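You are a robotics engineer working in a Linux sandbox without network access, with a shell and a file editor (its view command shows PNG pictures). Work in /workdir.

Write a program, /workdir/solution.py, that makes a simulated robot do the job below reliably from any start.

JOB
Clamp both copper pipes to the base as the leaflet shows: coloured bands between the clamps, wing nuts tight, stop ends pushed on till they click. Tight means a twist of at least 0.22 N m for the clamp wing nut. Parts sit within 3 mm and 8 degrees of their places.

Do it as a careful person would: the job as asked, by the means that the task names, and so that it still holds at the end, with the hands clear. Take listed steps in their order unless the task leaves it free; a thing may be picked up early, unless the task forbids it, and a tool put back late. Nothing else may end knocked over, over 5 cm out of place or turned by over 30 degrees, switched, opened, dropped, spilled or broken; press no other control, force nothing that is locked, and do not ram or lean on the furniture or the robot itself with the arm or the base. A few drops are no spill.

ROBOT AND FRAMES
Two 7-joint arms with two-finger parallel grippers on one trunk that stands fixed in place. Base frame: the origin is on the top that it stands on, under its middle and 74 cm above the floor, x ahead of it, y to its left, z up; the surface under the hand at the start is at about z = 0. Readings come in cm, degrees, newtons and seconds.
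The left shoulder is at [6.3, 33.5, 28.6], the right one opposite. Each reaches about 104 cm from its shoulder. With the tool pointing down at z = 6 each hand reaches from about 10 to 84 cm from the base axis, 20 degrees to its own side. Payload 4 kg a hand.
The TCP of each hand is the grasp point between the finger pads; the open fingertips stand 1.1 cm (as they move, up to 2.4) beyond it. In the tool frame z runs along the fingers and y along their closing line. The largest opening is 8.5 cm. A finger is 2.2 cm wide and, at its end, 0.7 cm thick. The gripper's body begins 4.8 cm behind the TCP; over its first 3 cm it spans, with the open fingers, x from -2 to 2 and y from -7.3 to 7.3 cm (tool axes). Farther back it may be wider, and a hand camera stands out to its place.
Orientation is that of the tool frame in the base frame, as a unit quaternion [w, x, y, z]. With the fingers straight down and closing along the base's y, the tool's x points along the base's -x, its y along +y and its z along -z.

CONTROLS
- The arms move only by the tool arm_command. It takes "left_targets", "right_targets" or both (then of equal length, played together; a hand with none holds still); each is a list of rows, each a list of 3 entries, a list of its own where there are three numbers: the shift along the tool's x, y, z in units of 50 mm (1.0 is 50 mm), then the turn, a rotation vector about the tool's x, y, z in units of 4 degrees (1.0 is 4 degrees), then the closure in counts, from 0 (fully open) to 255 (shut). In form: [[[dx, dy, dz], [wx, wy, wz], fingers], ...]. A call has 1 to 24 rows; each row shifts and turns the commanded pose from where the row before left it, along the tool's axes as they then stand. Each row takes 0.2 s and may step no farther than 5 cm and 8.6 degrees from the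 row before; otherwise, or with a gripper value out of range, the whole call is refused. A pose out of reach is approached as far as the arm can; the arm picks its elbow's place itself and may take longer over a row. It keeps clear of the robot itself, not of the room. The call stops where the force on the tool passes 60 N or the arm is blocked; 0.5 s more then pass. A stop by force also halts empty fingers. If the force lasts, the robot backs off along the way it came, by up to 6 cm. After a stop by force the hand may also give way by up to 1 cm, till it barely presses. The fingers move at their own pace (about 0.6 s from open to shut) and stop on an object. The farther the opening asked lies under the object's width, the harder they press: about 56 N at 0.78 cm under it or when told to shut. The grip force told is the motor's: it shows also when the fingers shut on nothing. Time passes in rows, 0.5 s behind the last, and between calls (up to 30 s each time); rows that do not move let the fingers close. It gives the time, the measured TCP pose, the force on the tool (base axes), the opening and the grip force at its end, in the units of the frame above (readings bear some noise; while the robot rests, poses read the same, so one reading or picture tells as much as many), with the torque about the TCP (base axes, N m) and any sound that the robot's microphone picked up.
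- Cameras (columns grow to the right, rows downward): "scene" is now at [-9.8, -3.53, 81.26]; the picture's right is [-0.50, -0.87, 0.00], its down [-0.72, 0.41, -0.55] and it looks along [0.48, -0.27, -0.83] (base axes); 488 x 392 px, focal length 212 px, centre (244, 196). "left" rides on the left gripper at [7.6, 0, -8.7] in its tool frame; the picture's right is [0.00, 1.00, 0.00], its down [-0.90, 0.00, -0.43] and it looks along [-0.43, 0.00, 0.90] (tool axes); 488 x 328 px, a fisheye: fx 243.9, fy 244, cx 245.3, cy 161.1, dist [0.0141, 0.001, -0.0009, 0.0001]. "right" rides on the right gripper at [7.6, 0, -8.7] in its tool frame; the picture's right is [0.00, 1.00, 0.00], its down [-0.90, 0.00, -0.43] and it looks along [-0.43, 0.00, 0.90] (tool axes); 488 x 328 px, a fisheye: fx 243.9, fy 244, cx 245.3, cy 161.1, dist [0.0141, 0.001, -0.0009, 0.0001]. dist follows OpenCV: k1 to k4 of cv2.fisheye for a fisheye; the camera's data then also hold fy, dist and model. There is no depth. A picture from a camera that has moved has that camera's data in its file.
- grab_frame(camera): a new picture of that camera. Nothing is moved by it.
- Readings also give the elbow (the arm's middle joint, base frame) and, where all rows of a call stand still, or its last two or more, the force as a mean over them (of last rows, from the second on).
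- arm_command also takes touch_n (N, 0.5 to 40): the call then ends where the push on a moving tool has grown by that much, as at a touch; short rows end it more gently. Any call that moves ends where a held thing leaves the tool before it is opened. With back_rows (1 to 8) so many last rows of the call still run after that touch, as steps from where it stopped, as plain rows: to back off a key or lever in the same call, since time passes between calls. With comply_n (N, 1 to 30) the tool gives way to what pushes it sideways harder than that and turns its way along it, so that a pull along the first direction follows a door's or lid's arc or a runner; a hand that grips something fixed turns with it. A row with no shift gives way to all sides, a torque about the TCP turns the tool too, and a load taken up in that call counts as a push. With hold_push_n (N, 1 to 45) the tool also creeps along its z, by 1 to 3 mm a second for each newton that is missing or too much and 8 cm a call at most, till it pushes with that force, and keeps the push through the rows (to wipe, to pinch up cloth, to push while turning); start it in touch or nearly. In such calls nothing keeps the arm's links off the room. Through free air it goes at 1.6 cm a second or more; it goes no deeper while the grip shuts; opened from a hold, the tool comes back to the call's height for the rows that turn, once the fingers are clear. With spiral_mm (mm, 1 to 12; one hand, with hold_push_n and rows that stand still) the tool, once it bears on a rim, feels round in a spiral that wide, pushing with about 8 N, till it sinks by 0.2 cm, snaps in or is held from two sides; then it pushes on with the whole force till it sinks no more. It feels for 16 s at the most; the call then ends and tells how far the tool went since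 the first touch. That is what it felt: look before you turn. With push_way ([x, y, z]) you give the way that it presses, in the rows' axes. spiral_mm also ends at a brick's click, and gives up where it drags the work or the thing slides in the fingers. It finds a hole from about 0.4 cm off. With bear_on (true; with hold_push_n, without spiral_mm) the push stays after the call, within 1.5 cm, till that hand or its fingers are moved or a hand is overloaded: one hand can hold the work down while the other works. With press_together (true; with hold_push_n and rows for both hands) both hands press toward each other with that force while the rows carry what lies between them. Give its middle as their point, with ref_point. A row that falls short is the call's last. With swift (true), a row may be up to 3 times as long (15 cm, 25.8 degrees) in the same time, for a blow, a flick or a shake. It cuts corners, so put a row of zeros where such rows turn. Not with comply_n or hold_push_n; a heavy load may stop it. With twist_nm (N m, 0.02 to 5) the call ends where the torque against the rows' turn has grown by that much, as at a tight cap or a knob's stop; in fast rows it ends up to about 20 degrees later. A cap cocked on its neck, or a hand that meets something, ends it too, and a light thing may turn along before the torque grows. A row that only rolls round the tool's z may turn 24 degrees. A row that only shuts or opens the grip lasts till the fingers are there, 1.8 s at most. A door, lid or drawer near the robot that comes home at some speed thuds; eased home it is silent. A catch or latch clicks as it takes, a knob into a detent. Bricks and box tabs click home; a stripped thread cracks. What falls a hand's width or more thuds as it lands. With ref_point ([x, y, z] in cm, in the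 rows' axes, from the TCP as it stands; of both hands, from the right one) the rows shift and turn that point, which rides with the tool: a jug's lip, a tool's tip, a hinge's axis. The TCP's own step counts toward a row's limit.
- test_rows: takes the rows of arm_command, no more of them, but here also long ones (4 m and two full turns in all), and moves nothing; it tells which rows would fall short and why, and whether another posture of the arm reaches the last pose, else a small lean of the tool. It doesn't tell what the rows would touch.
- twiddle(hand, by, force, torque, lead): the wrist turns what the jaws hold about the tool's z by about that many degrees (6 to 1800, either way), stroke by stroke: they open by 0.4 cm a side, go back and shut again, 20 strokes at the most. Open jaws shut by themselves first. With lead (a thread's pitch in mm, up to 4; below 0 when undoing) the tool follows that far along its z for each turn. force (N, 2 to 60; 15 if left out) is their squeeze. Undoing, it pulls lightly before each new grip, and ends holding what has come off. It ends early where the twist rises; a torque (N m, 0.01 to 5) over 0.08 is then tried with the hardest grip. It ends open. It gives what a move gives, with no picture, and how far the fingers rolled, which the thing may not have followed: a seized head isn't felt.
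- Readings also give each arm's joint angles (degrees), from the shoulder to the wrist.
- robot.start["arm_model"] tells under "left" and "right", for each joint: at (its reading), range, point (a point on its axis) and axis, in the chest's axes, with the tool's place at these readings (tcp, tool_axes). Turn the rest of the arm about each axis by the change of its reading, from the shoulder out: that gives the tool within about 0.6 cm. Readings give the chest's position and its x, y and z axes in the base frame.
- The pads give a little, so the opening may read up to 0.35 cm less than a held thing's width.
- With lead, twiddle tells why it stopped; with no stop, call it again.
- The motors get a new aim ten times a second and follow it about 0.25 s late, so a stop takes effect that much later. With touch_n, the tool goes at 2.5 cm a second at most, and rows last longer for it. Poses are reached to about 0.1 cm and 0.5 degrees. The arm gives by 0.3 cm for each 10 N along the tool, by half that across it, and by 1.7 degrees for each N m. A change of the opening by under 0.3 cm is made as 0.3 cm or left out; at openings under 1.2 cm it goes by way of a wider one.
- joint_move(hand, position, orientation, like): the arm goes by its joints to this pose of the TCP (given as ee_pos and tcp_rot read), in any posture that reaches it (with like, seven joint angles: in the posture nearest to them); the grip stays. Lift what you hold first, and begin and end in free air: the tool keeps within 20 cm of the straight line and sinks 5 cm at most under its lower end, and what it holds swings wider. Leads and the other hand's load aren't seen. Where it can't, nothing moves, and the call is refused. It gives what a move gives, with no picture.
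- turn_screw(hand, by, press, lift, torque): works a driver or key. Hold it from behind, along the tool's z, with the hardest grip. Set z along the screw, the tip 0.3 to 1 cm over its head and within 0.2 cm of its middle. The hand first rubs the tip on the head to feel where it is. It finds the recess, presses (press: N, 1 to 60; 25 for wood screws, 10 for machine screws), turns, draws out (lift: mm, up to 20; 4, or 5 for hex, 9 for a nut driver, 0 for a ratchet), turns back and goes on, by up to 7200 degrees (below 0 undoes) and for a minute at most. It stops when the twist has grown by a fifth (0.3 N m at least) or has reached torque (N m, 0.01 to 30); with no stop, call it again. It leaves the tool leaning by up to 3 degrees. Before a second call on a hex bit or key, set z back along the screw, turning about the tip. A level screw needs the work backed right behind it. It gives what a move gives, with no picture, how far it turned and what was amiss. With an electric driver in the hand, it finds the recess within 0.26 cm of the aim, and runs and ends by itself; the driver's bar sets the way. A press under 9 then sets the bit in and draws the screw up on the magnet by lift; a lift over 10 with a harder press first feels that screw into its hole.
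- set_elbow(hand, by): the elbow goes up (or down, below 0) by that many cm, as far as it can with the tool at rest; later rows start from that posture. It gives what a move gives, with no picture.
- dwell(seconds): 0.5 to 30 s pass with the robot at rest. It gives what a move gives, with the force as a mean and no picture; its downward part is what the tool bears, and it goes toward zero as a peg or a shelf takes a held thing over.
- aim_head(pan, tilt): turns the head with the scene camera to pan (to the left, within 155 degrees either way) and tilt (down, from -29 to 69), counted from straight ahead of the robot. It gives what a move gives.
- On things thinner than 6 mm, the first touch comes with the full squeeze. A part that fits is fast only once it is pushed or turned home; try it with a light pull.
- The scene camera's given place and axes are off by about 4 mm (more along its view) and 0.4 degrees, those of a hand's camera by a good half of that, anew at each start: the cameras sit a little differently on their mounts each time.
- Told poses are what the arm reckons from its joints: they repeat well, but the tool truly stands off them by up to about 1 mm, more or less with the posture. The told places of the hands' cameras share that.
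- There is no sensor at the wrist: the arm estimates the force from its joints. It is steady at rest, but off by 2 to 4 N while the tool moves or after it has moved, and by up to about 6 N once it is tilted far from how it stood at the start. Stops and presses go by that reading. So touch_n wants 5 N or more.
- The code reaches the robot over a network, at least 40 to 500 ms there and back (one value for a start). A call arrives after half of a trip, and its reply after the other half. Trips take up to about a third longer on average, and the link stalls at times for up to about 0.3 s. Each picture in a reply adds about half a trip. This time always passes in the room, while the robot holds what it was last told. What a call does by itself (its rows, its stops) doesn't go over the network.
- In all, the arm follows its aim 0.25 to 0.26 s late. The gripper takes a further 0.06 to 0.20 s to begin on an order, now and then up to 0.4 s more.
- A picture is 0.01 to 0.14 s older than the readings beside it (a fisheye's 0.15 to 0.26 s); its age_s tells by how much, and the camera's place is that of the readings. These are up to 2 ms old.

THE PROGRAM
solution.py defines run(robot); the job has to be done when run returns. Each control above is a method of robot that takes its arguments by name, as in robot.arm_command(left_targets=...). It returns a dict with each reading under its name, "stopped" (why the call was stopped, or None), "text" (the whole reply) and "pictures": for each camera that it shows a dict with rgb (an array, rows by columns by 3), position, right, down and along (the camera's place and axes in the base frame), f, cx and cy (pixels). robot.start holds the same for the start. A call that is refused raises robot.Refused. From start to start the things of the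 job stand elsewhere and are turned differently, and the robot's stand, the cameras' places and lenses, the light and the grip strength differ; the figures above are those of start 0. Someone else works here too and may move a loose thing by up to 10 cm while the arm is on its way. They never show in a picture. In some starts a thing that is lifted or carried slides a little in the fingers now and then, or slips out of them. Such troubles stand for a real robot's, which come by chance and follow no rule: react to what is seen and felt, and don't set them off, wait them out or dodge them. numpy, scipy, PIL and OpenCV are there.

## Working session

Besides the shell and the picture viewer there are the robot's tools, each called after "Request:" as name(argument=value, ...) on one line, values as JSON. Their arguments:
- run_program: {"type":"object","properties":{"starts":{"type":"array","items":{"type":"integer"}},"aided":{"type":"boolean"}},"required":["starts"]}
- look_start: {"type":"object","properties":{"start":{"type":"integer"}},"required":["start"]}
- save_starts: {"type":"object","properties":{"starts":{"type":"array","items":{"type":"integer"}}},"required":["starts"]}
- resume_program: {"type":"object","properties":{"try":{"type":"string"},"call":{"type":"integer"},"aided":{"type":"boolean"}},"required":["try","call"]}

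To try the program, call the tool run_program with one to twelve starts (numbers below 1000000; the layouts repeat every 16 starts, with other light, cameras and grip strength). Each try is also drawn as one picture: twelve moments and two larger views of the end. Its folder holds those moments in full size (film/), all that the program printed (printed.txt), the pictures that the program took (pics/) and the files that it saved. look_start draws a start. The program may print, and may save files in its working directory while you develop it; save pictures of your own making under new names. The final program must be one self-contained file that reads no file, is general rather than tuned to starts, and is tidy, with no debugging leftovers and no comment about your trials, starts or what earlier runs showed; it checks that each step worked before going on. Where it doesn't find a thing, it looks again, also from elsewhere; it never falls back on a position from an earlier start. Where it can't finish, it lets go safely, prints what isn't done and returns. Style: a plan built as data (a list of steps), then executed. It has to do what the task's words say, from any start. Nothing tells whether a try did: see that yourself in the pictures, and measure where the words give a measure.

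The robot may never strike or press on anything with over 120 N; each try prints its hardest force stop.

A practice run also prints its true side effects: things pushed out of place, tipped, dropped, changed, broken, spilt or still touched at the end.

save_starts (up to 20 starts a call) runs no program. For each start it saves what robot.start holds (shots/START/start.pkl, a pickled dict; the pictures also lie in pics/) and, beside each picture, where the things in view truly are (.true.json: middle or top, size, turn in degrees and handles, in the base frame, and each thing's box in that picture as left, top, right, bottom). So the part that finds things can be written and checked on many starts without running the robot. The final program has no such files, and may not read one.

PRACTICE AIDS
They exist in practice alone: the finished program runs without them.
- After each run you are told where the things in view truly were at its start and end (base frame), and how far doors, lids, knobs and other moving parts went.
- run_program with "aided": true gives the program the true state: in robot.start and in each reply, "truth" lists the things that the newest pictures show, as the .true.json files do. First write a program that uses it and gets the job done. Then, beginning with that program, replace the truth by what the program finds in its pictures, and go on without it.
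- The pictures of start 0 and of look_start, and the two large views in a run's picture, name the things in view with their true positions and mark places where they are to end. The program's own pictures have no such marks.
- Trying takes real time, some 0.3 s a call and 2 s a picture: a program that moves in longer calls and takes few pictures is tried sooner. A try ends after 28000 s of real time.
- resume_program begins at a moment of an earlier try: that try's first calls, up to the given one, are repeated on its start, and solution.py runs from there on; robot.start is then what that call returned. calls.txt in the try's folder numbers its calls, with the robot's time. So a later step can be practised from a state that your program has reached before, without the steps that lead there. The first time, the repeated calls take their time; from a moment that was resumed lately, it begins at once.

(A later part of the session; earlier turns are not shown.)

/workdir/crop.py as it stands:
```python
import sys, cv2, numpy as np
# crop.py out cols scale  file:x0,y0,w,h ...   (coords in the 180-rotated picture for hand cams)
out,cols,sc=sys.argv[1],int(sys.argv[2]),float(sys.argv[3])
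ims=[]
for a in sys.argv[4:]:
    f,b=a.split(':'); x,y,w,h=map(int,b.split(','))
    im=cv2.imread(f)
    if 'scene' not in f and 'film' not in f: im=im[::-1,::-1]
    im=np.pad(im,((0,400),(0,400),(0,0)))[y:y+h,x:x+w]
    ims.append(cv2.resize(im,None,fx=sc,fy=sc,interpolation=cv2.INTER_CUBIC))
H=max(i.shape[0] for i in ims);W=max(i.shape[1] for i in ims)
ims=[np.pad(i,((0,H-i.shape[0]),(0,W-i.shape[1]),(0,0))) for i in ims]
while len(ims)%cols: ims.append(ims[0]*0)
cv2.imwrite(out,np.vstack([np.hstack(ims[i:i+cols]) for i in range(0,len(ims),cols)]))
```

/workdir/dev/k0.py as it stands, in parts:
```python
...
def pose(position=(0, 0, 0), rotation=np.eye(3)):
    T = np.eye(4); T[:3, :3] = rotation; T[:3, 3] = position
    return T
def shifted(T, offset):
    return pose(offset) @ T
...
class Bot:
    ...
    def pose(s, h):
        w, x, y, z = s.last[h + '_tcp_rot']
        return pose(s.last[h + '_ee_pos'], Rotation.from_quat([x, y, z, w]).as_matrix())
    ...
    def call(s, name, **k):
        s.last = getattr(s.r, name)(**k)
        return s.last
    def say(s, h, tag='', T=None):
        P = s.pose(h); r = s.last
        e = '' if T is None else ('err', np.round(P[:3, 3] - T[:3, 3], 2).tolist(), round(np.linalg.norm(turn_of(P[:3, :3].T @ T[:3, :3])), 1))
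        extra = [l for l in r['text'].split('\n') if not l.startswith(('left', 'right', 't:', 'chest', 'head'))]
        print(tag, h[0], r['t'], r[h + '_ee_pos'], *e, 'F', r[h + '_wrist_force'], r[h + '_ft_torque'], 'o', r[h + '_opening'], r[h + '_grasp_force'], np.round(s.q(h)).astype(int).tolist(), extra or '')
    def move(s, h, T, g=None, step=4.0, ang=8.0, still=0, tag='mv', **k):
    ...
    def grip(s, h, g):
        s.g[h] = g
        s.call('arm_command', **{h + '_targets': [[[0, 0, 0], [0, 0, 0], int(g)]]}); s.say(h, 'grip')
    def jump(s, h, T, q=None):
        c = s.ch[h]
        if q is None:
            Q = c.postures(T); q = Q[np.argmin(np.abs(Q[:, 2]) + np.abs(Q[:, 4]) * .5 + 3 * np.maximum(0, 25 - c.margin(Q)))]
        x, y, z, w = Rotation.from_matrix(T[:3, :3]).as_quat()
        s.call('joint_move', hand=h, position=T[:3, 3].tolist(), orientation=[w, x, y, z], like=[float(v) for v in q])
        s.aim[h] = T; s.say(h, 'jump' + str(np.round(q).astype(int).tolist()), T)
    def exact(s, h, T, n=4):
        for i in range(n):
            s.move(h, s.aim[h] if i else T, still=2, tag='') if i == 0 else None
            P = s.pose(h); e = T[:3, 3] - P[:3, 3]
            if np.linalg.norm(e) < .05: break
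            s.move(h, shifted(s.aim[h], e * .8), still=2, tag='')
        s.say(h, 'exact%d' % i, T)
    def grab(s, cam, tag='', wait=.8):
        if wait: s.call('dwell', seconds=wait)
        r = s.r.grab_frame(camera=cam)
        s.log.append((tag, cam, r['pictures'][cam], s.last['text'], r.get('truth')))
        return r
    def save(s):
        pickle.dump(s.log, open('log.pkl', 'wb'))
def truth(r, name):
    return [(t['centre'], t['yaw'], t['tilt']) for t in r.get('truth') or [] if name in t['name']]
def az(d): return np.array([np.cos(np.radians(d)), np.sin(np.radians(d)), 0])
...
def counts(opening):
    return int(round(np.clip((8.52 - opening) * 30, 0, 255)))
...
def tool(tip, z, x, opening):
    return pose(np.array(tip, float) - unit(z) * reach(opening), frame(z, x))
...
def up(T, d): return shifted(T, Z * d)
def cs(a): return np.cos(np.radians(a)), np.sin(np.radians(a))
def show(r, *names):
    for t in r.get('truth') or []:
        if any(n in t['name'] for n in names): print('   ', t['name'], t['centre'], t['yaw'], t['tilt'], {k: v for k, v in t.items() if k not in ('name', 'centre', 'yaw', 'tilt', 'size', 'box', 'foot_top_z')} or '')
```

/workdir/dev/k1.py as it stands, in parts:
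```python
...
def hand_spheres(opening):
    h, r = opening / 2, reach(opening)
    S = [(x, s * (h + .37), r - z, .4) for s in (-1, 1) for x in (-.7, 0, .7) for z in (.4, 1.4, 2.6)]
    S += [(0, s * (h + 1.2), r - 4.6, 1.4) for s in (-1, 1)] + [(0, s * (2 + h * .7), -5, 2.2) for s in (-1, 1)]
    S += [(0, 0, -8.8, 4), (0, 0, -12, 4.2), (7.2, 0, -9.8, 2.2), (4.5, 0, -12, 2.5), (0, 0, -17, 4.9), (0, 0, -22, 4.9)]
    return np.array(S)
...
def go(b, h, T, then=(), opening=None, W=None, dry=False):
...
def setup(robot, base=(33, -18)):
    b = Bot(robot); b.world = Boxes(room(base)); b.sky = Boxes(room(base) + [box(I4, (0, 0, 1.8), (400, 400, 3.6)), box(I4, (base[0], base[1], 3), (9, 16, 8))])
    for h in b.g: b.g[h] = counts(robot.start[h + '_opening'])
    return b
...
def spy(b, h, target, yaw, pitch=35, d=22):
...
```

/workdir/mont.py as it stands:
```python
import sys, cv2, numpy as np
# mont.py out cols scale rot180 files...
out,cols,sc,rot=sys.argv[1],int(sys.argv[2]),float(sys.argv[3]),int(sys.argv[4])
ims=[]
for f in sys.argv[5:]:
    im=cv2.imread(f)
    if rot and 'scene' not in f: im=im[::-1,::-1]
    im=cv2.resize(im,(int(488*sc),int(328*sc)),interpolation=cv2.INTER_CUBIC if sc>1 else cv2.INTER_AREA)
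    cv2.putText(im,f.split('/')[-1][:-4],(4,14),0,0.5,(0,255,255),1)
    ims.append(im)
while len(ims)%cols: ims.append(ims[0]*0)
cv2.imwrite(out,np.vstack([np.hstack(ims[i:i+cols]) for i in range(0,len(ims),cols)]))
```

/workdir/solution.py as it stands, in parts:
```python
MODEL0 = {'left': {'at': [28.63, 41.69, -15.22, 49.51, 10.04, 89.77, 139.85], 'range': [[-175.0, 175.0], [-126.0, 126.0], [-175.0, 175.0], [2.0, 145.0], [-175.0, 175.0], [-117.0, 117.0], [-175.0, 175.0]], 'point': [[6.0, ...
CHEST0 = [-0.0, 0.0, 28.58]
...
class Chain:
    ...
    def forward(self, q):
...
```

Request:
run_program(starts=[0], aided=true)

```text
start 0: the program crashed; ended at 65 s after 49 calls; force stops 0; side effects: cl nut0 is still touched; picture: runs/007_start0/film.png
truly, at the start (base frame, cm): clamp shell middle [12.1, -13.3, 0.9], turned 170.0 degrees; clamp shell middle [21.2, 11.6, 0.9], turned -66.0 degrees; clamp cover plate middle [28.6, 2.2, 0.5], turned -2.0 degrees; clamp shell middle [33.4, -55.0, 0.9], turned -123.0 degrees; clamp shell middle [15.3, -42.8, 0.9], turned -63.0 degrees; clamp cover plate middle [20.8, -18.2, 0.5], turned 31.0 degrees; red banded pipe middle [45.6, -2.4, 1.9], turned -96.0 degrees; blue banded pipe middle [47.8, -38.0, 1.9], turned -110.0 degrees; clamp wing nut middle [34.5, 6.7, 0.6], turned -150.0 degrees; clamp wing nut middle [32.3, -43.1, 0.6], turned 5.0 degrees; pipe stop end middle [14.6, -5.9, 1.5], turned 73.0 degrees; pipe stop end middle [17.3, -29.1, 1.5], turned 124.0 degrees; blue pipe holder middle [47.7, -38.3, 0.8], turned -110.0 degrees; red pipe holder middle [45.6, -2.1, 0.8], turned -96.0 degrees; grey parts bin middle [64.0, -66.0, 3.0], turned -90.0 degrees; pipe run leaflet middle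 [67.2, -21.6, 13.3], turned -94.0 degrees
truly, at the end (base frame, cm): clamp shell middle [12.1, -13.3, 0.9], turned 170.0 degrees; clamp shell middle [21.2, 11.6, 0.9], turned -66.0 degrees; clamp cover plate middle [28.6, 2.2, 0.5], turned -2.0 degrees; clamp shell middle [33.4, -55.0, 0.9], turned -123.0 degrees; clamp shell middle [15.3, -42.8, 0.9], turned -63.0 degrees; clamp cover plate middle [20.8, -18.2, 0.5], turned 31.0 degrees; red banded pipe middle [45.6, -2.4, 1.9], turned -96.0 degrees; blue banded pipe middle [47.8, -38.0, 1.9], turned -110.0 degrees; clamp wing nut middle [35.9, 11.9, 10.6], turned 137.0 degrees; clamp wing nut middle [32.3, -43.1, 0.6], turned 5.0 degrees; pipe stop end middle [14.6, -5.9, 1.5], turned 73.0 degrees; pipe stop end middle [17.3, -29.1, 1.5], turned 124.0 degrees; red pipe holder middle [45.6, -2.1, 0.8], turned -96.0 degrees; clamp base middle [33.0, -18.0, 2.8], turned -90.0 degrees; pipe run leaflet middle [67.2, -21.6, 13.3], turned -94.0 degrees; black parts bin middle [64.0, 30.0, 3.0], turned -90.0 degrees

grip l 34.6 [36.23, 12.24, 2.39] F [0.0, 1.8, 0.3] [-0.26, 0.06, 0.11] o 5.17 0.0 [22, 38, -17, 121, 27, 24, 73] 
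mv l 35.6 [36.22, 12.25, 10.44] err [-0.02, -0.01, 0.08] 0.2 F [-1.4, 0.0, -0.6] [0.06, 0.03, 0.05] o 5.17 0.0 [15, 28, -26, 118, 20, 38, 79] 
    clamp wing nut [35.9, 11.9, 0.6] 137.0 113 
jump[7, 41, 0, 106, -35, 64, -29] l 43.6 [36.64, 12.7, 10.52] err [-0.04, -0.03, 0.02] 0.3 F [-2.3, 1.7, 1.9] [-0.2, -0.32, 0.37] o 5.17 0.0 [8, 40, 1, 107, -36, 64, -29] 
    clamp wing nut [35.9, 11.9, 0.6] 137.0 113 
    clamp wing nut [32.3, -43.1, 0.6] 5.0 113 
mv l 46.3 [36.7, 12.78, 3.51] err [0.02, 0.05, 0.01] 0.2 F [-1.2, 1.5, -0.2] [-0.22, -0.25, 0.36] o 5.17 0.1 [7, 49, -1, 107, -38, 56, -23] 
exact3 l 52.4 [36.66, 12.68, 2.5] err [-0.02, -0.05, 0.0] 0.1 F [-1.0, 0.5, -0.6] [-0.1, -0.07, 0.15] o 5.17 0.1 [7, 51, -1, 107, -39, 55, -23] 
    clamp wing nut [35.9, 11.9, 0.6] 137.0 113 
    clamp wing nut [32.3, -43.1, 0.6] 5.0 113 
grip l 56.9 [36.66, 12.69, 2.5] F [-1.0, 0.6, -0.5] [-0.11, -0.07, 0.16] o 3.88 33.2 [7, 51, -1, 107, -39, 55, -23] 
    clamp wing nut [35.9, 11.9, 0.6] 137.0 113 
    clamp wing nut [32.3, -43.1, 0.6] 5.0 113 
mv l 61.6 [36.66, 12.71, 12.56] err [-0.02, -0.02, 0.06] 0.1 F [-0.8, 1.0, 1.3] [-0.26, -0.27, 0.17] o 3.88 32.8 [8, 38, 1, 106, -35, 67, -31] 
    clamp wing nut [35.9, 11.9, 10.6] 137.0 113 
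    clamp wing nut [32.3, -43.1, 0.6] 5.0 113 
Traceback (most recent call last):
  File "solution.py", line 251, in run
    go(b, h, up(T2, 10), [T2]); show(b.grab(h), 'nut'); b.grab('right')
    ~~^^^^^^^^^^^^^^^^^^^^^^^^
  File "solution.py", line 203, in go
    b.jump(h, T, q)
    ~~~~~~^^^^^^^^^
  File "solution.py", line 113, in jump
    s.call('joint_move', hand=h, position=T[:3, 3].tolist(), orientation=[w, x, y, z], like=[float(v) for v in q])
    ~~~~~~^^^^^^^^^^^^^^^^^^^^^^^^^^^^^^^^^^^^^^^^^^^^^^^^^^^^^^^^^^^^^^^^^^^^^^^^^^^^^^^^^^^^^^^^^^^^^^^^^^^^^^^^
  File "solution.py", line 86, in call
    s.last = getattr(s.r, name)(**k)
             ~~~~~~~~~~~~~~~~~~^^^^^
Refused: it found no way there; nothing moved
```

```bash
cd /workdir; cat > /tmp/t.py <<'E'
exec(open('/workdir/solution.py').read())
c=Chain(MODEL0['left'],np.array(CHEST0))
a=np.array([8,38,1,106,-35,67,-31.]);e=np.array([-28,61,-51,98,-3,64,119])
p,_,T=c.forward(a+np.linspace(0,1,6)[:,None]*(e-a)); print(T[:,:3,3].round(1)); print(p[:,3].round(),p[:,5].round())
E
python3 /tmp/t.py; head -12 runs/007_start0/printed.txt | cut -c1-200; tail -5 runs/007_start0/calls.txt; python3 mont.py v/a.png 4 0.8 1 $(ls runs/007_start0/pics/*.png | tail -n +4)
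```

```text
[[36.3 12.7 12.6]
 [35.1 13.2 11.2]
 [34.4 13.3 10.5]
 [34.6 13.3 10.4]
 [35.6 13.2 10.9]
 [37.6 13.3 12.1]]
[[32. 30. 62.]
 [34. 33. 60.]
 [36. 37. 57.]
 [38. 41. 55.]
 [38. 46. 52.]
 [38. 51. 49.]] [[50. 27. 36.]
 [51. 27. 34.]
 [52. 28. 32.]
 [53. 28. 30.]
 [54. 30. 30.]
 [54. 32. 31.]]
jump[43, 27, 1, 115, -1, 38, 18] l 9.7 [34.32, 6.96, 10.33] err [-0.01, -0.04, -0.03] 0.2 F [1.7, 0.2, 0.8] [0.07, 0.43, -0.02] o 8.52 0.0 [43, 27, 1, 115, -1, 38, 18] 
grip l 10.9 [34.32, 6.96, 10.33] F [1.8, 0.2, 0.9] [0.06, 0.42, -0.02] o 5.24 0.1 [43, 27, 1, 115, -1, 38, 18] 
    clamp wing nut [34.5, 6.7, 0.6] -150.0 113 
    clamp wing nut [32.3, -43.1, 0.6] 5.0 113 
spy 115 18
jump[1, 51, 0, 100, -57, 78, -27] r 19.1 [42.35, -6.75, 14.3] err [0.0, 0.0, 0.01] 0.1 F [0.9, -2.3, 2.8] [-0.05, 0.11, -0.16] o 8.52 0.1 [1, 51, 0, 100, -57, 78, -28] 
mv l 20.1 [34.3, 7.06, 3.34] err [-0.03, 0.06, -0.02] 0.3 F [-0.3, 1.0, 0.7] [-0.13, -0.09, 0.05] o 5.24 0.0 [43, 36, 1, 118, -1, 26, 19] 
exact0 l 21.4 [34.32, 7.02, 2.38] err [-0.01, 0.02, 0.02] 0.3 F [-0.2, 0.6, 0.0] [-0.16, 0.15, 0.24] o 5.24 0.1 [43, 37, 0, 118, -1, 24, 19] 
grip l 24.2 [34.32, 7.01, 2.39] F [-0.3, 0.5, 0.2] [-0.14, 0.14, 0.23] o 3.88 33.2 [43, 37, 1, 118, -1, 24, 18] 
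    clamp wing nut [34.5, 6.7, 0.6] -150.0 113 
mv l 28.5 [34.36, 7.04, 5.4] err [0.03, 0.04, 0.04] 0.2 F [-0.3, 0.5, 0.0] [-0.12, 0.03, 0.15] o 3.88 33.6 [43, 33, 0, 117, -1, 30, 18] 
mv l 31.1 [36.21, 12.2, 5.38] err [-0.03, -0.06, 0.02] 0.3 F [0.2, 1.2, 1.8] [-0.22, 0.12, 0.05] o 3.88 33.7 [19, 34, -21, 120, 24, 30, 76] 
44 61.6 s arm_command
45 63.0 s dwell
46 63.1 s grab_frame
47 64.6 s dwell
48 64.8 s grab_frame
```

View /workdir/v/a.png

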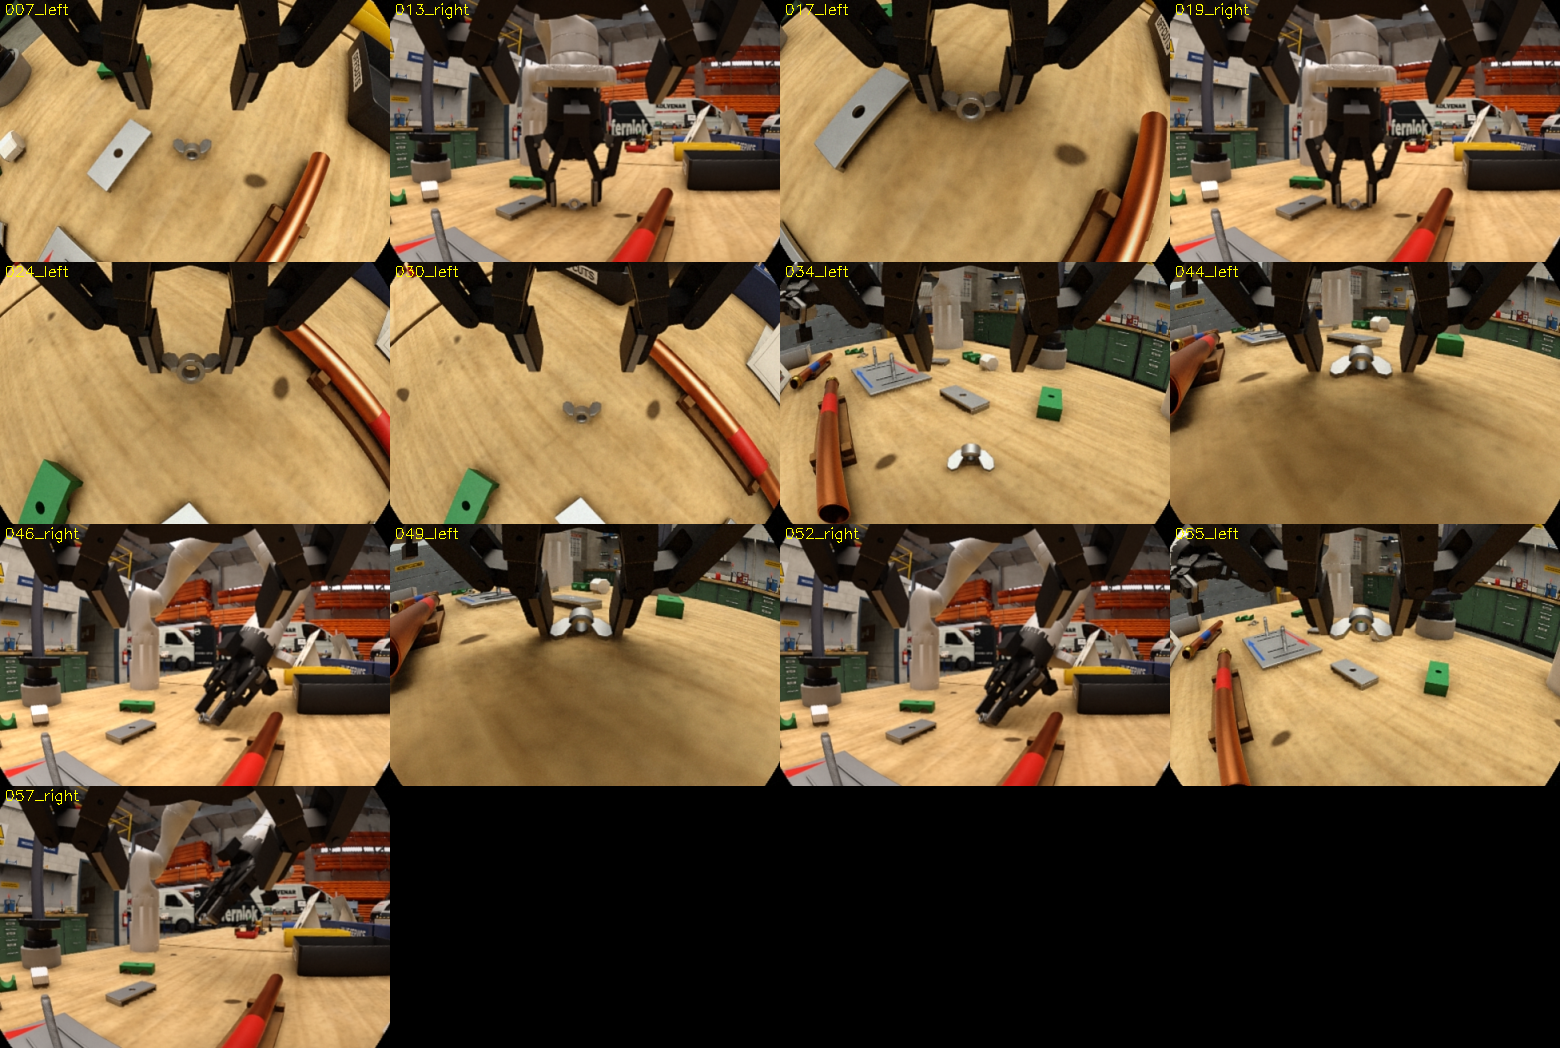

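```bash
cd /workdir; python3 crop.py v/a.png 3 3 runs/007_start0/pics/013_right.png:160,0,170,280 runs/007_start0/pics/052_right.png:220,80,170,200 runs/007_start0/pics/057_right.png:220,0,170,200
cat > dev/e4b.py <<'E'
def run(robot):
    b = setup(robot); h = 'left'; b.g[h] = counts(3.3)
    C = np.array([35.9, 11.9, 0]); u = az(227)
    c, s = cs(53); z2 = -Z * c + u * s; x2 = u * c + Z * s
    T2 = tool(C + Z * 1.0, z2, x2, 3.9)
    for k in range(4):
        try:
            go(b, h, up(T2, 10 + 5 * (k == 1)), [T2]); break
        except robot.Refused as e:
            print('refused', k, e)
            if k == 1: b.move('right', shifted(b.pose('right'), [0, -15, 5]))
            if k == 2: b.move(h, up(b.pose(h), 10))
    show(b.grab(h), 'nut'); b.grab('right')
    b.move(h, up(T2, 1)); b.move(h, up(T2, -.6), touch_n=5, step=.2); show(b.grab(h), 'nut'); b.grab('right')
    b.grip(h, counts(5.2)); show(b.grab(h), 'nut'); b.grab('right')
    b.move(h, up(T2, 8)); show(b.grab(h), 'nut'); b.grab('right')
    b.save()
E
cat dev/model.py dev/k0.py dev/k1.py dev/e4b.py > solution.py
```

```text
(no output)
```

View /workdir/v/a.png

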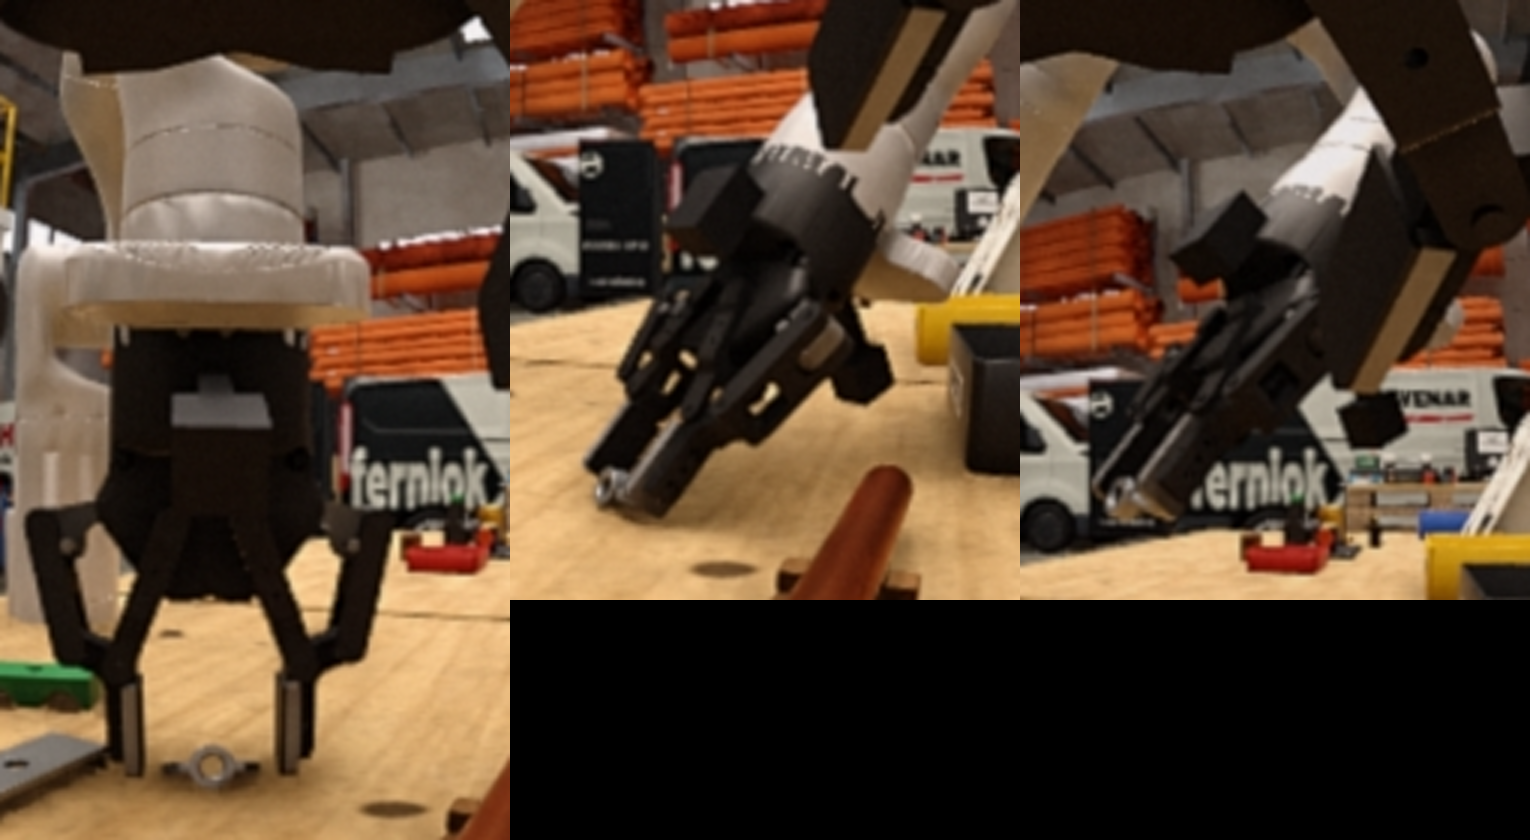

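Request:
resume_program(try="007_start0", call=47, aided=true)

```text
start 0: the program ran to its end; ended at 92 s after 26 calls; force stops 0; side effects: none; picture: runs/008_start0/film.png
truly, at the start (base frame, cm): clamp shell middle [12.1, -13.3, 0.9], turned 170.0 degrees; clamp shell middle [21.2, 11.6, 0.9], turned -66.0 degrees; clamp cover plate middle [28.6, 2.2, 0.5], turned -2.0 degrees; clamp shell middle [33.4, -55.0, 0.9], turned -123.0 degrees; clamp shell middle [15.3, -42.8, 0.9], turned -63.0 degrees; clamp cover plate middle [20.8, -18.2, 0.5], turned 31.0 degrees; red banded pipe middle [45.6, -2.4, 1.9], turned -96.0 degrees; blue banded pipe middle [47.8, -38.0, 1.9], turned -110.0 degrees; clamp wing nut middle [34.5, 6.7, 0.6], turned -150.0 degrees; clamp wing nut middle [32.3, -43.1, 0.6], turned 5.0 degrees; pipe stop end middle [14.6, -5.9, 1.5], turned 73.0 degrees; pipe stop end middle [17.3, -29.1, 1.5], turned 124.0 degrees; blue pipe holder middle [47.7, -38.3, 0.8], turned -110.0 degrees; red pipe holder middle [45.6, -2.1, 0.8], turned -96.0 degrees; grey parts bin middle [64.0, -66.0, 3.0], turned -90.0 degrees; pipe run leaflet middle [67.2, -21.6, 13.3], turned -94.0 degrees
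truly, at the end (base frame, cm): clamp shell middle [12.1, -13.3, 0.9], turned 170.0 degrees; clamp shell middle [21.2, 11.6, 0.9], turned -66.0 degrees; clamp cover plate middle [28.6, 2.2, 0.5], turned -2.0 degrees; clamp shell middle [33.4, -55.0, 0.9], turned -123.0 degrees; clamp shell middle [15.3, -42.8, 0.9], turned -63.0 degrees; clamp cover plate middle [20.8, -18.2, 0.5], turned 31.0 degrees; red banded pipe middle [45.6, -2.4, 1.9], turned -96.0 degrees; blue banded pipe middle [47.8, -38.0, 1.9], turned -110.0 degrees; clamp wing nut middle [36.2, 12.2, 1.1], turned -43.0 degrees; clamp wing nut middle [32.3, -43.1, 0.6], turned 5.0 degrees; pipe stop end middle [14.6, -5.9, 1.5], turned 73.0 degrees; pipe stop end middle [17.3, -29.1, 1.5], turned 124.0 degrees; red pipe holder middle [45.6, -2.1, 0.8], turned -96.0 degrees; clamp base middle [33.0, -18.0, 2.8], turned -90.0 degrees; blue pipe holder middle [47.7, -38.3, 0.8], turned -110.0 degrees; pipe run leaflet middle [67.2, -21.6, 13.3], turned -94.0 degrees
refused 0 it found no way there; nothing moved
refused 1 it found no way there; nothing moved
mv r 67.1 [42.33, -21.73, 19.32] err [-0.01, 0.03, 0.0] 0.1 F [1.8, -0.8, 0.4] [0.14, 0.2, -0.01] o 8.52 0.1 [-13, 47, 5, 95, -44, 94, -26] 
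refused 2 it found no way there; nothing moved
mv l 68.5 [36.65, 12.72, 22.57] err [0.01, 0.0, 0.07] 0.0 F [-1.3, 2.1, 0.0] [-0.54, -0.2, 0.33] o 3.88 33.2 [8, 28, 1, 100, -32, 80, -40] 
refused 3 it found no way there; nothing moved
    clamp wing nut [35.9, 12.0, 20.6] 137.0 113 
    clamp wing nut [32.3, -43.1, 0.6] 5.0 113 
mv l 77.2 [37.22, 13.23, 3.39] err [0.09, 0.01, 0.03] 0.3 F [-1.4, 1.4, 0.8] [-0.15, -0.21, 0.41] o 3.88 33.2 [32, 69, 49, 100, -66, 101, -175] 
mv l 79.4 [37.15, 13.25, 2.29] err [0.02, 0.03, 0.53] 0.3 F [-2.4, 2.0, 0.9] [-0.22, -0.21, 0.47] o 3.88 32.7 [31, 70, 48, 100, -66, 100, -175] ["stopped in row 8 (left hand): the force on the tool changed by as much as was asked; the commanded pose now lies on the row's line, as far along as the tool got"]
    clamp wing nut [35.9, 11.8, 1.3] -43.0 20 
    clamp wing nut [32.3, -43.1, 0.6] 5.0 113 
grip l 83.7 [37.16, 13.24, 2.28] F [-2.3, 1.6, 0.2] [-0.22, -0.22, 0.48] o 5.17 0.1 [31, 70, 48, 100, -66, 100, -175] 
    clamp wing nut [36.2, 12.2, 1.1] -43.0 0 
    clamp wing nut [32.3, -43.1, 0.6] 5.0 113 
mv l 88.2 [37.2, 13.19, 10.44] err [0.07, -0.03, 0.08] 0.4 F [-1.0, 1.3, 0.3] [-0.36, -0.13, 0.31] o 5.17 0.1 [38, 66, 62, 101, -64, 113, -176] 
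    clamp wing nut [36.2, 12.2, 1.1] -43.0 0 
    clamp wing nut [32.3, -43.1, 0.6] 5.0 113
```

```bash
cd /workdir; cat > dev/e4c.py <<'E'
def run(robot):
    b = setup(robot); h = 'left'; b.g[h] = counts(3.3); c = b.ch[h]
    a = b.q(h); e = np.array([-28,61,-51,98,-3,64,119.])
    def tr(q, tag, like=True):
        T = c.forward(q)[2][0]; x, y, z, w = Rotation.from_matrix(T[:3, :3]).as_quat(); t0 = b.last['t']
        try:
            b.call('joint_move', hand=h, position=T[:3, 3].tolist(), orientation=[w, x, y, z], **({'like': [float(v) for v in q]} if like else {}))
            print(tag, np.round(q).astype(int).tolist(), '->', np.round(b.q(h)).astype(int).tolist(), round(b.last['t'] - t0, 1)); return True
        except robot.Refused as r: print(tag, np.round(q).astype(int).tolist(), r)
    for f in (1, .8, .6, .4, .2):
        if tr(a + f * (e - a), 'f%.1f' % f): break
    tr(e, 'rest'); tr(a, 'back')
    q = a.copy(); q[6] += 170; tr(q, 'roll'); tr(a, 'back')
    if tr(e, 'nolike', False): tr(a, 'back')
    b.aim[h] = b.pose(h); b.grip(h, 0)
    tr(e, 'empty')
E
cat dev/model.py dev/k0.py dev/k1.py dev/e4c.py > solution.py
```

```text
(no output)
```

Request:
resume_program(try="007_start0", call=47)

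```text
start 0: the program ran to its end; ended at 116 s after 10 calls; force stops 0; side effects: none; picture: runs/009_start0/film.png
truly, at the start (base frame, cm): clamp shell middle [12.1, -13.3, 0.9], turned 170.0 degrees; clamp shell middle [21.2, 11.6, 0.9], turned -66.0 degrees; clamp cover plate middle [28.6, 2.2, 0.5], turned -2.0 degrees; clamp shell middle [33.4, -55.0, 0.9], turned -123.0 degrees; clamp shell middle [15.3, -42.8, 0.9], turned -63.0 degrees; clamp cover plate middle [20.8, -18.2, 0.5], turned 31.0 degrees; red banded pipe middle [45.6, -2.4, 1.9], turned -96.0 degrees; blue banded pipe middle [47.8, -38.0, 1.9], turned -110.0 degrees; clamp wing nut middle [34.5, 6.7, 0.6], turned -150.0 degrees; clamp wing nut middle [32.3, -43.1, 0.6], turned 5.0 degrees; pipe stop end middle [14.6, -5.9, 1.5], turned 73.0 degrees; pipe stop end middle [17.3, -29.1, 1.5], turned 124.0 degrees; blue pipe holder middle [47.7, -38.3, 0.8], turned -110.0 degrees; red pipe holder middle [45.6, -2.1, 0.8], turned -96.0 degrees; grey parts bin middle [64.0, -66.0, 3.0], turned -90.0 degrees; pipe run leaflet middle [67.2, -21.6, 13.3], turned -94.0 degrees
truly, at the end (base frame, cm): clamp shell middle [12.1, -13.3, 0.9], turned 170.0 degrees; clamp shell middle [21.2, 11.6, 0.9], turned -66.0 degrees; clamp cover plate middle [28.6, 2.2, 0.5], turned -2.0 degrees; clamp shell middle [33.4, -55.0, 0.9], turned -123.0 degrees; clamp shell middle [15.3, -42.8, 0.9], turned -63.0 degrees; clamp cover plate middle [20.8, -18.2, 0.5], turned 31.0 degrees; red banded pipe middle [45.6, -2.4, 1.9], turned -96.0 degrees; blue banded pipe middle [47.8, -38.0, 1.9], turned -110.0 degrees; clamp wing nut middle [39.7, 16.1, 1.1], turned 134.0 degrees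; clamp wing nut middle [32.3, -43.1, 0.6], turned 5.0 degrees; pipe stop end middle [14.6, -5.9, 1.5], turned 73.0 degrees; pipe stop end middle [17.3, -29.1, 1.5], turned 124.0 degrees; red pipe holder middle [45.6, -2.1, 0.8], turned -96.0 degrees; clamp base middle [33.0, -18.0, 2.8], turned -90.0 degrees; pipe run leaflet middle [67.2, -21.6, 13.3], turned -94.0 degrees; black parts bin middle [64.0, 30.0, 3.0], turned -90.0 degrees
f1.0 [-28, 61, -51, 98, -3, 64, 119] it found no way there; nothing moved
f0.8 [-21, 56, -41, 100, -9, 65, 89] -> [-22, 57, -42, 100, -8, 64, 88] 7.4
rest [-28, 61, -51, 98, -3, 64, 119] -> [-28, 62, -52, 98, -2, 64, 118] 2.3
back [8, 38, 1, 106, -35, 67, -31] it found no way there; nothing moved
roll [8, 38, 1, 106, -35, 67, 139] -> [6, 38, -2, 106, -34, 66, 138] 3.1
back [8, 38, 1, 106, -35, 67, -31] -> [7, 38, 0, 106, -35, 67, -31] 9.7
nolike [-28, 61, -51, 98, -3, 64, 119] -> [-37, 85, -86, 98, 33, 72, 83] 9.8
back [8, 38, 1, 106, -35, 67, -31] -> [7, 38, -1, 106, -34, 66, -31] 9.8
grip l 107.9 [36.62, 12.71, 12.49] F [-1.3, 2.0, 1.4] [-0.37, -0.21, 0.28] o 8.52 0.0 [7, 38, -1, 106, -34, 66, -31] ['heard: thud']
empty [-28, 61, -51, 98, -3, 64, 119] -> [-28, 62, -52, 98, -2, 64, 118] 8.3
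```

```bash
cd /workdir; tail -3 runs/008_start0/calls.txt; python3 - <<'E'
s=open('dev/k0.py').read()
s=s.replace("""        s.call('joint_move', hand=h, position=T[:3, 3].tolist(), orientation=[w, x, y, z], like=[float(v) for v in q])
""","""        try: s.call('joint_move', hand=h, position=T[:3, 3].tolist(), orientation=[w, x, y, z], like=[float(v) for v in q])
        except s.r.Refused:
            if np.abs(q - s.q(h)).max() < 10: raise
            print('halving'); m = (q + s.q(h)) / 2; s.jump(h, c.forward(m)[2][0], m); return s.jump(h, T, q)
""")
open('dev/k0.py','w').write(s)
s=open('dev/k1.py').read()
s=s.replace("(7.2, 0, -9.8, 2.2), (4.5, 0, -12, 2.5),","(7.8, 0, -9.8, 2.2), (-4.6, 0, -13.5, 2.8), (5.5, -2.8, -15.5, 2.6), (5.5, 2.8, -15.5, 2.6),")
open('dev/k1.py','w').write(s)
E
cat > dev/e5.py <<'E'
def run(robot):
    b = setup(robot); h = 'left'
    C = np.array([36.2, 12.2, 0]); u = az(47)
    T = tool(C + Z * .5, -Z, u, 3.9)
    go(b, h, up(T, 8), [T]); show(b.grab(h), 'nut')
    b.move(h, up(T, 2)); b.exact(h, T); b.grip(h, counts(3.0)); b.move(h, up(T, 10)); show(b.grab(h), 'nut')
    spy(b, 'right', [33, -12, 5], 130, 15, 24)
    S = tool([33, -12, 6.1], -Z, az(90), 3.9)
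    go(b, h, up(S, 4), [S]); b.move(h, up(S, 1)); b.exact(h, up(S, .6)); r = b.grab(h); show(r, 'nut'); b.grab('right')
    e = [np.array([33, -12, 0]) - [c[0], c[1], 0] for c, _, _ in truth(r, 'nut') if c[2] > 3][0]; S = shifted(S, e)
    b.exact(h, up(S, .6)); show(b.grab(h), 'nut')
    b.move(h, up(b.aim[h], -1.6), touch_n=6, step=.1); show(b.grab(h), 'nut'); b.grab('right')
    b.save()
E
cat dev/model.py dev/k0.py dev/k1.py dev/e5.py > solution.py
```

```text
67 89.8 s grab_frame
68 91.3 s dwell
69 91.4 s grab_frame
```

Request:
resume_program(try="008_start0", call=68, aided=true)

```text
start 0: the program ran to its end; ended at 130 s after 29 calls; force stops 0; side effects: cl nut0 is still touched; picture: runs/010_start0/film.png
truly, at the start (base frame, cm): clamp shell middle [12.1, -13.3, 0.9], turned 170.0 degrees; clamp shell middle [21.2, 11.6, 0.9], turned -66.0 degrees; clamp cover plate middle [28.6, 2.2, 0.5], turned -2.0 degrees; clamp shell middle [33.4, -55.0, 0.9], turned -123.0 degrees; clamp shell middle [15.3, -42.8, 0.9], turned -63.0 degrees; clamp cover plate middle [20.8, -18.2, 0.5], turned 31.0 degrees; red banded pipe middle [45.6, -2.4, 1.9], turned -96.0 degrees; blue banded pipe middle [47.8, -38.0, 1.9], turned -110.0 degrees; clamp wing nut middle [34.5, 6.7, 0.6], turned -150.0 degrees; clamp wing nut middle [32.3, -43.1, 0.6], turned 5.0 degrees; pipe stop end middle [14.6, -5.9, 1.5], turned 73.0 degrees; pipe stop end middle [17.3, -29.1, 1.5], turned 124.0 degrees; blue pipe holder middle [47.7, -38.3, 0.8], turned -110.0 degrees; red pipe holder middle [45.6, -2.1, 0.8], turned -96.0 degrees; grey parts bin middle [64.0, -66.0, 3.0], turned -90.0 degrees; pipe run leaflet middle [67.2, -21.6, 13.3], turned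 -94.0 degrees
truly, at the end (base frame, cm): clamp shell middle [12.1, -13.3, 0.9], turned 170.0 degrees; clamp shell middle [21.2, 11.6, 0.9], turned -66.0 degrees; clamp cover plate middle [28.6, 2.2, 0.5], turned -2.0 degrees; clamp shell middle [33.4, -55.0, 0.9], turned -123.0 degrees; clamp shell middle [15.3, -42.8, 0.9], turned -63.0 degrees; clamp cover plate middle [20.8, -18.2, 0.5], turned 31.0 degrees; red banded pipe middle [45.6, -2.4, 1.9], turned -96.0 degrees; blue banded pipe middle [47.8, -38.0, 1.9], turned -110.0 degrees; clamp wing nut middle [33.0, -12.0, 6.6], turned -1.0 degrees; pipe stop end middle [14.6, -5.9, 1.5], turned 73.0 degrees; pipe stop end middle [17.3, -29.1, 1.5], turned 124.0 degrees; clamp base middle [33.0, -18.0, 2.8], turned -90.0 degrees; red pipe holder middle [45.6, -2.1, 0.8], turned -96.0 degrees; blue pipe holder middle [47.7, -38.3, 0.8], turned -110.0 degrees; pipe run leaflet middle [67.2, -21.6, 13.3], turned -94.0 degrees
jump[33, 25, -1, 118, 1, 37, -82] l 96.4 [36.23, 12.22, 10.76] err [0.03, 0.02, -0.0] 0.3 F [-0.3, 0.9, 0.3] [-0.12, 0.11, 0.05] o 5.24 0.1 [34, 25, 0, 118, 0, 38, -81] 
    clamp wing nut [36.1, 12.0, 1.1] -43.0 0 
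mv l 99.0 [36.2, 12.24, 4.7] err [0.0, 0.04, -0.06] 0.3 F [-0.1, 0.6, 0.3] [-0.18, 0.13, -0.05] o 5.2 0.0 [34, 33, -1, 121, 1, 26, -83] 
exact0 l 100.3 [36.23, 12.23, 2.77] err [0.03, 0.03, 0.01] 0.2 F [-0.3, 0.7, 1.5] [-0.03, 0.18, 0.27] o 5.2 0.0 [34, 36, -1, 122, 1, 23, -82] 
grip l 102.0 [36.24, 12.23, 2.78] F [-0.3, 0.8, 1.6] [-0.04, 0.17, 0.27] o 3.88 54.5 [34, 36, -1, 122, 1, 23, -82] 
mv l 103.4 [36.21, 12.22, 12.82] err [0.01, 0.02, 0.06] 0.1 F [-0.2, 0.5, 0.2] [-0.04, 0.02, 0.0] o 3.88 54.2 [34, 22, -1, 116, 0, 41, -82] 
    clamp wing nut [36.1, 12.1, 11.1] -43.0 1 
spy 130 15
jump[-11, 56, 0, 86, -36, 97, -23] r 107.0 [40.86, -21.4, 14.8] err [0.02, -0.05, -0.01] 0.2 F [0.8, -0.9, 0.9] [0.02, 0.17, -0.1] o 8.52 0.1 [-11, 56, -1, 86, -36, 97, -23] 
jump[60, 39, 1, 85, -1, 55, -148] l 111.2 [32.97, -12.04, 12.35] err [-0.03, -0.04, -0.01] 0.1 F [-1.0, 0.6, 0.3] [0.06, -0.03, 0.03] o 3.88 54.7 [60, 39, 2, 85, -2, 56, -148] 
mv l 112.0 [33.02, -11.95, 9.4] err [0.02, 0.05, 0.04] 0.1 F [-0.8, 0.2, 0.0] [-0.04, -0.06, -0.01] o 3.88 55.0 [60, 42, 2, 87, -2, 51, -147] 
exact0 l 113.2 [33.0, -11.99, 8.96] err [0.0, 0.01, -0.0] 0.1 F [-1.0, -0.1, 0.2] [-0.04, -0.06, 0.27] o 3.88 55.0 [60, 42, 2, 87, -2, 51, -147] 
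    clamp wing nut [33.0, -12.2, 7.3] 0.0 1 
exact3 l 122.7 [32.97, -11.84, 8.96] err [-0.03, -0.04, -0.0] 0.1 F [-0.4, -1.2, -0.5] [0.13, -0.03, 0.13] o 3.88 54.8 [60, 42, 2, 88, -2, 51, -147] 
    clamp wing nut [33.0, -12.0, 7.3] 0.0 1 
mv l 127.1 [33.0, -11.82, 8.23] err [0.02, -0.03, 0.84] 0.5 F [0.8, 0.1, 0.7] [-0.16, 0.51, 0.26] o 3.88 54.9 [60, 43, 2, 88, -2, 50, -147] ["stopped in row 11 (left hand): the force on the tool changed by as much as was asked; the commanded pose now lies on the row's line, as far along as the tool got"]
    clamp wing nut [33.0, -12.0, 6.6] -1.0 0
```

```bash
cd /workdir; d=$(ls -d runs/* | tail -1); tail -3 $d/calls.txt; ls $d/pics/*.png; python3 mont.py v/a.png 3 1 1 $(ls $d/pics/*.png | tail -n 6)
```

```text
95 128.7 s grab_frame
96 130.2 s dwell
97 130.3 s grab_frame
runs/010_start0/pics/088_left.png
runs/010_start0/pics/095_left.png
runs/010_start0/pics/102_left.png
runs/010_start0/pics/104_right.png
runs/010_start0/pics/113_left.png
runs/010_start0/pics/116_left.png
runs/010_start0/pics/118_right.png
```

View /workdir/v/a.png

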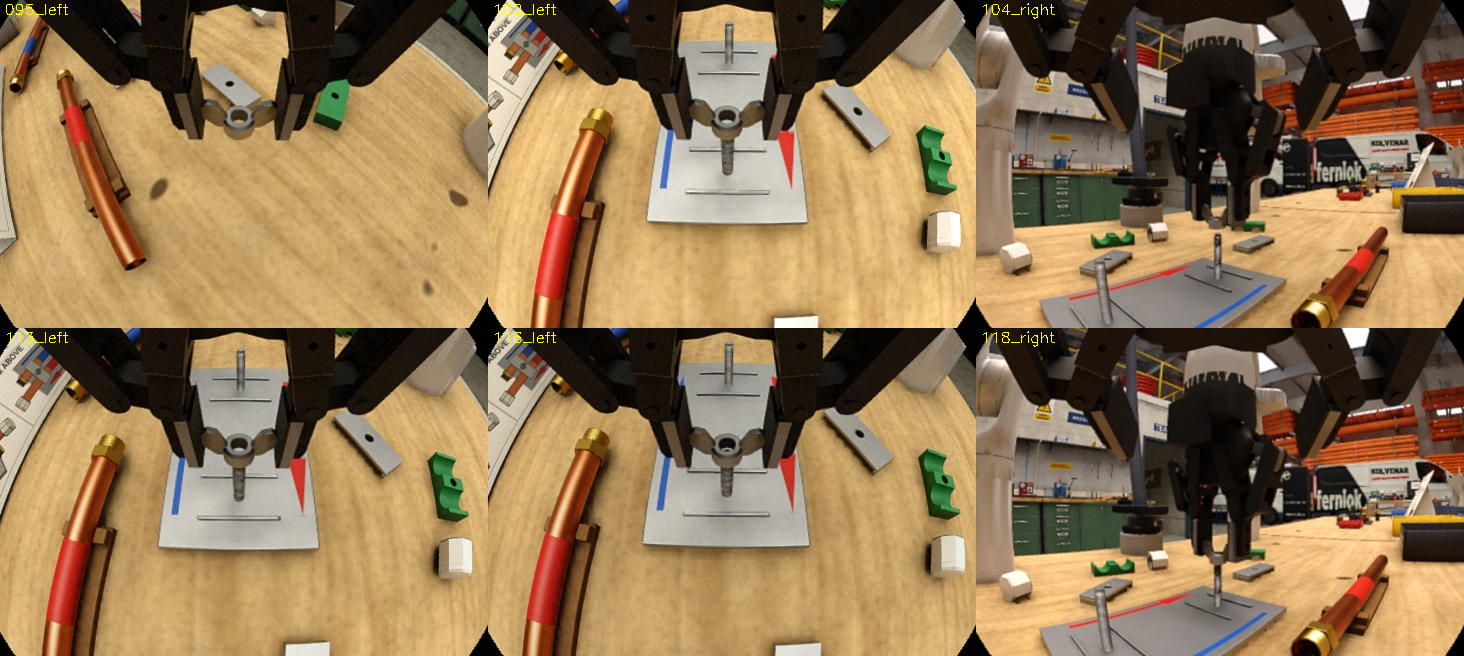

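```bash
cd /workdir; cat > dev/e6.py <<'E'
def roll(b, h, deg, per=20, dz=0, **k):
    n = int(np.ceil(abs(deg) / per))
    b.call('arm_command', **{h + '_targets': [[[0, 0, dz / n / 5], [0, 0, deg / n / 4], b.g[h]]] * n}, **k); b.say(h, 'roll%d' % deg); b.aim[h] = b.pose(h)
def run(robot):
    b = setup(robot); h = 'left'; b.g[h] = counts(3.0)
    roll(b, h, 90, hold_push_n=6); show(b.grab('right', wait=0), 'nut')
    roll(b, h, 90, hold_push_n=6); show(b.grab('right', wait=0), 'nut')
    b.grip(h, counts(5)); show(b.grab('right', wait=0), 'nut')
    roll(b, h, -180, 24); b.grip(h, counts(3)); show(b.grab('right', wait=0), 'nut')
    roll(b, h, 180, 24, .06, twist_nm=.3); show(b.grab('right', wait=0), 'nut')
    b.call('twiddle', hand=h, by=360, lead=1.25, force=20); b.say(h, 'tw'); show(b.grab('right', wait=0), 'nut')
    b.call('twiddle', hand=h, by=720, lead=1.25, force=20, torque=.3); b.say(h, 'tw'); show(b.grab('right', wait=0), 'nut')
    b.save()
E
cat dev/model.py dev/k0.py dev/k1.py dev/e6.py > solution.py
```

```text
(no output)
```

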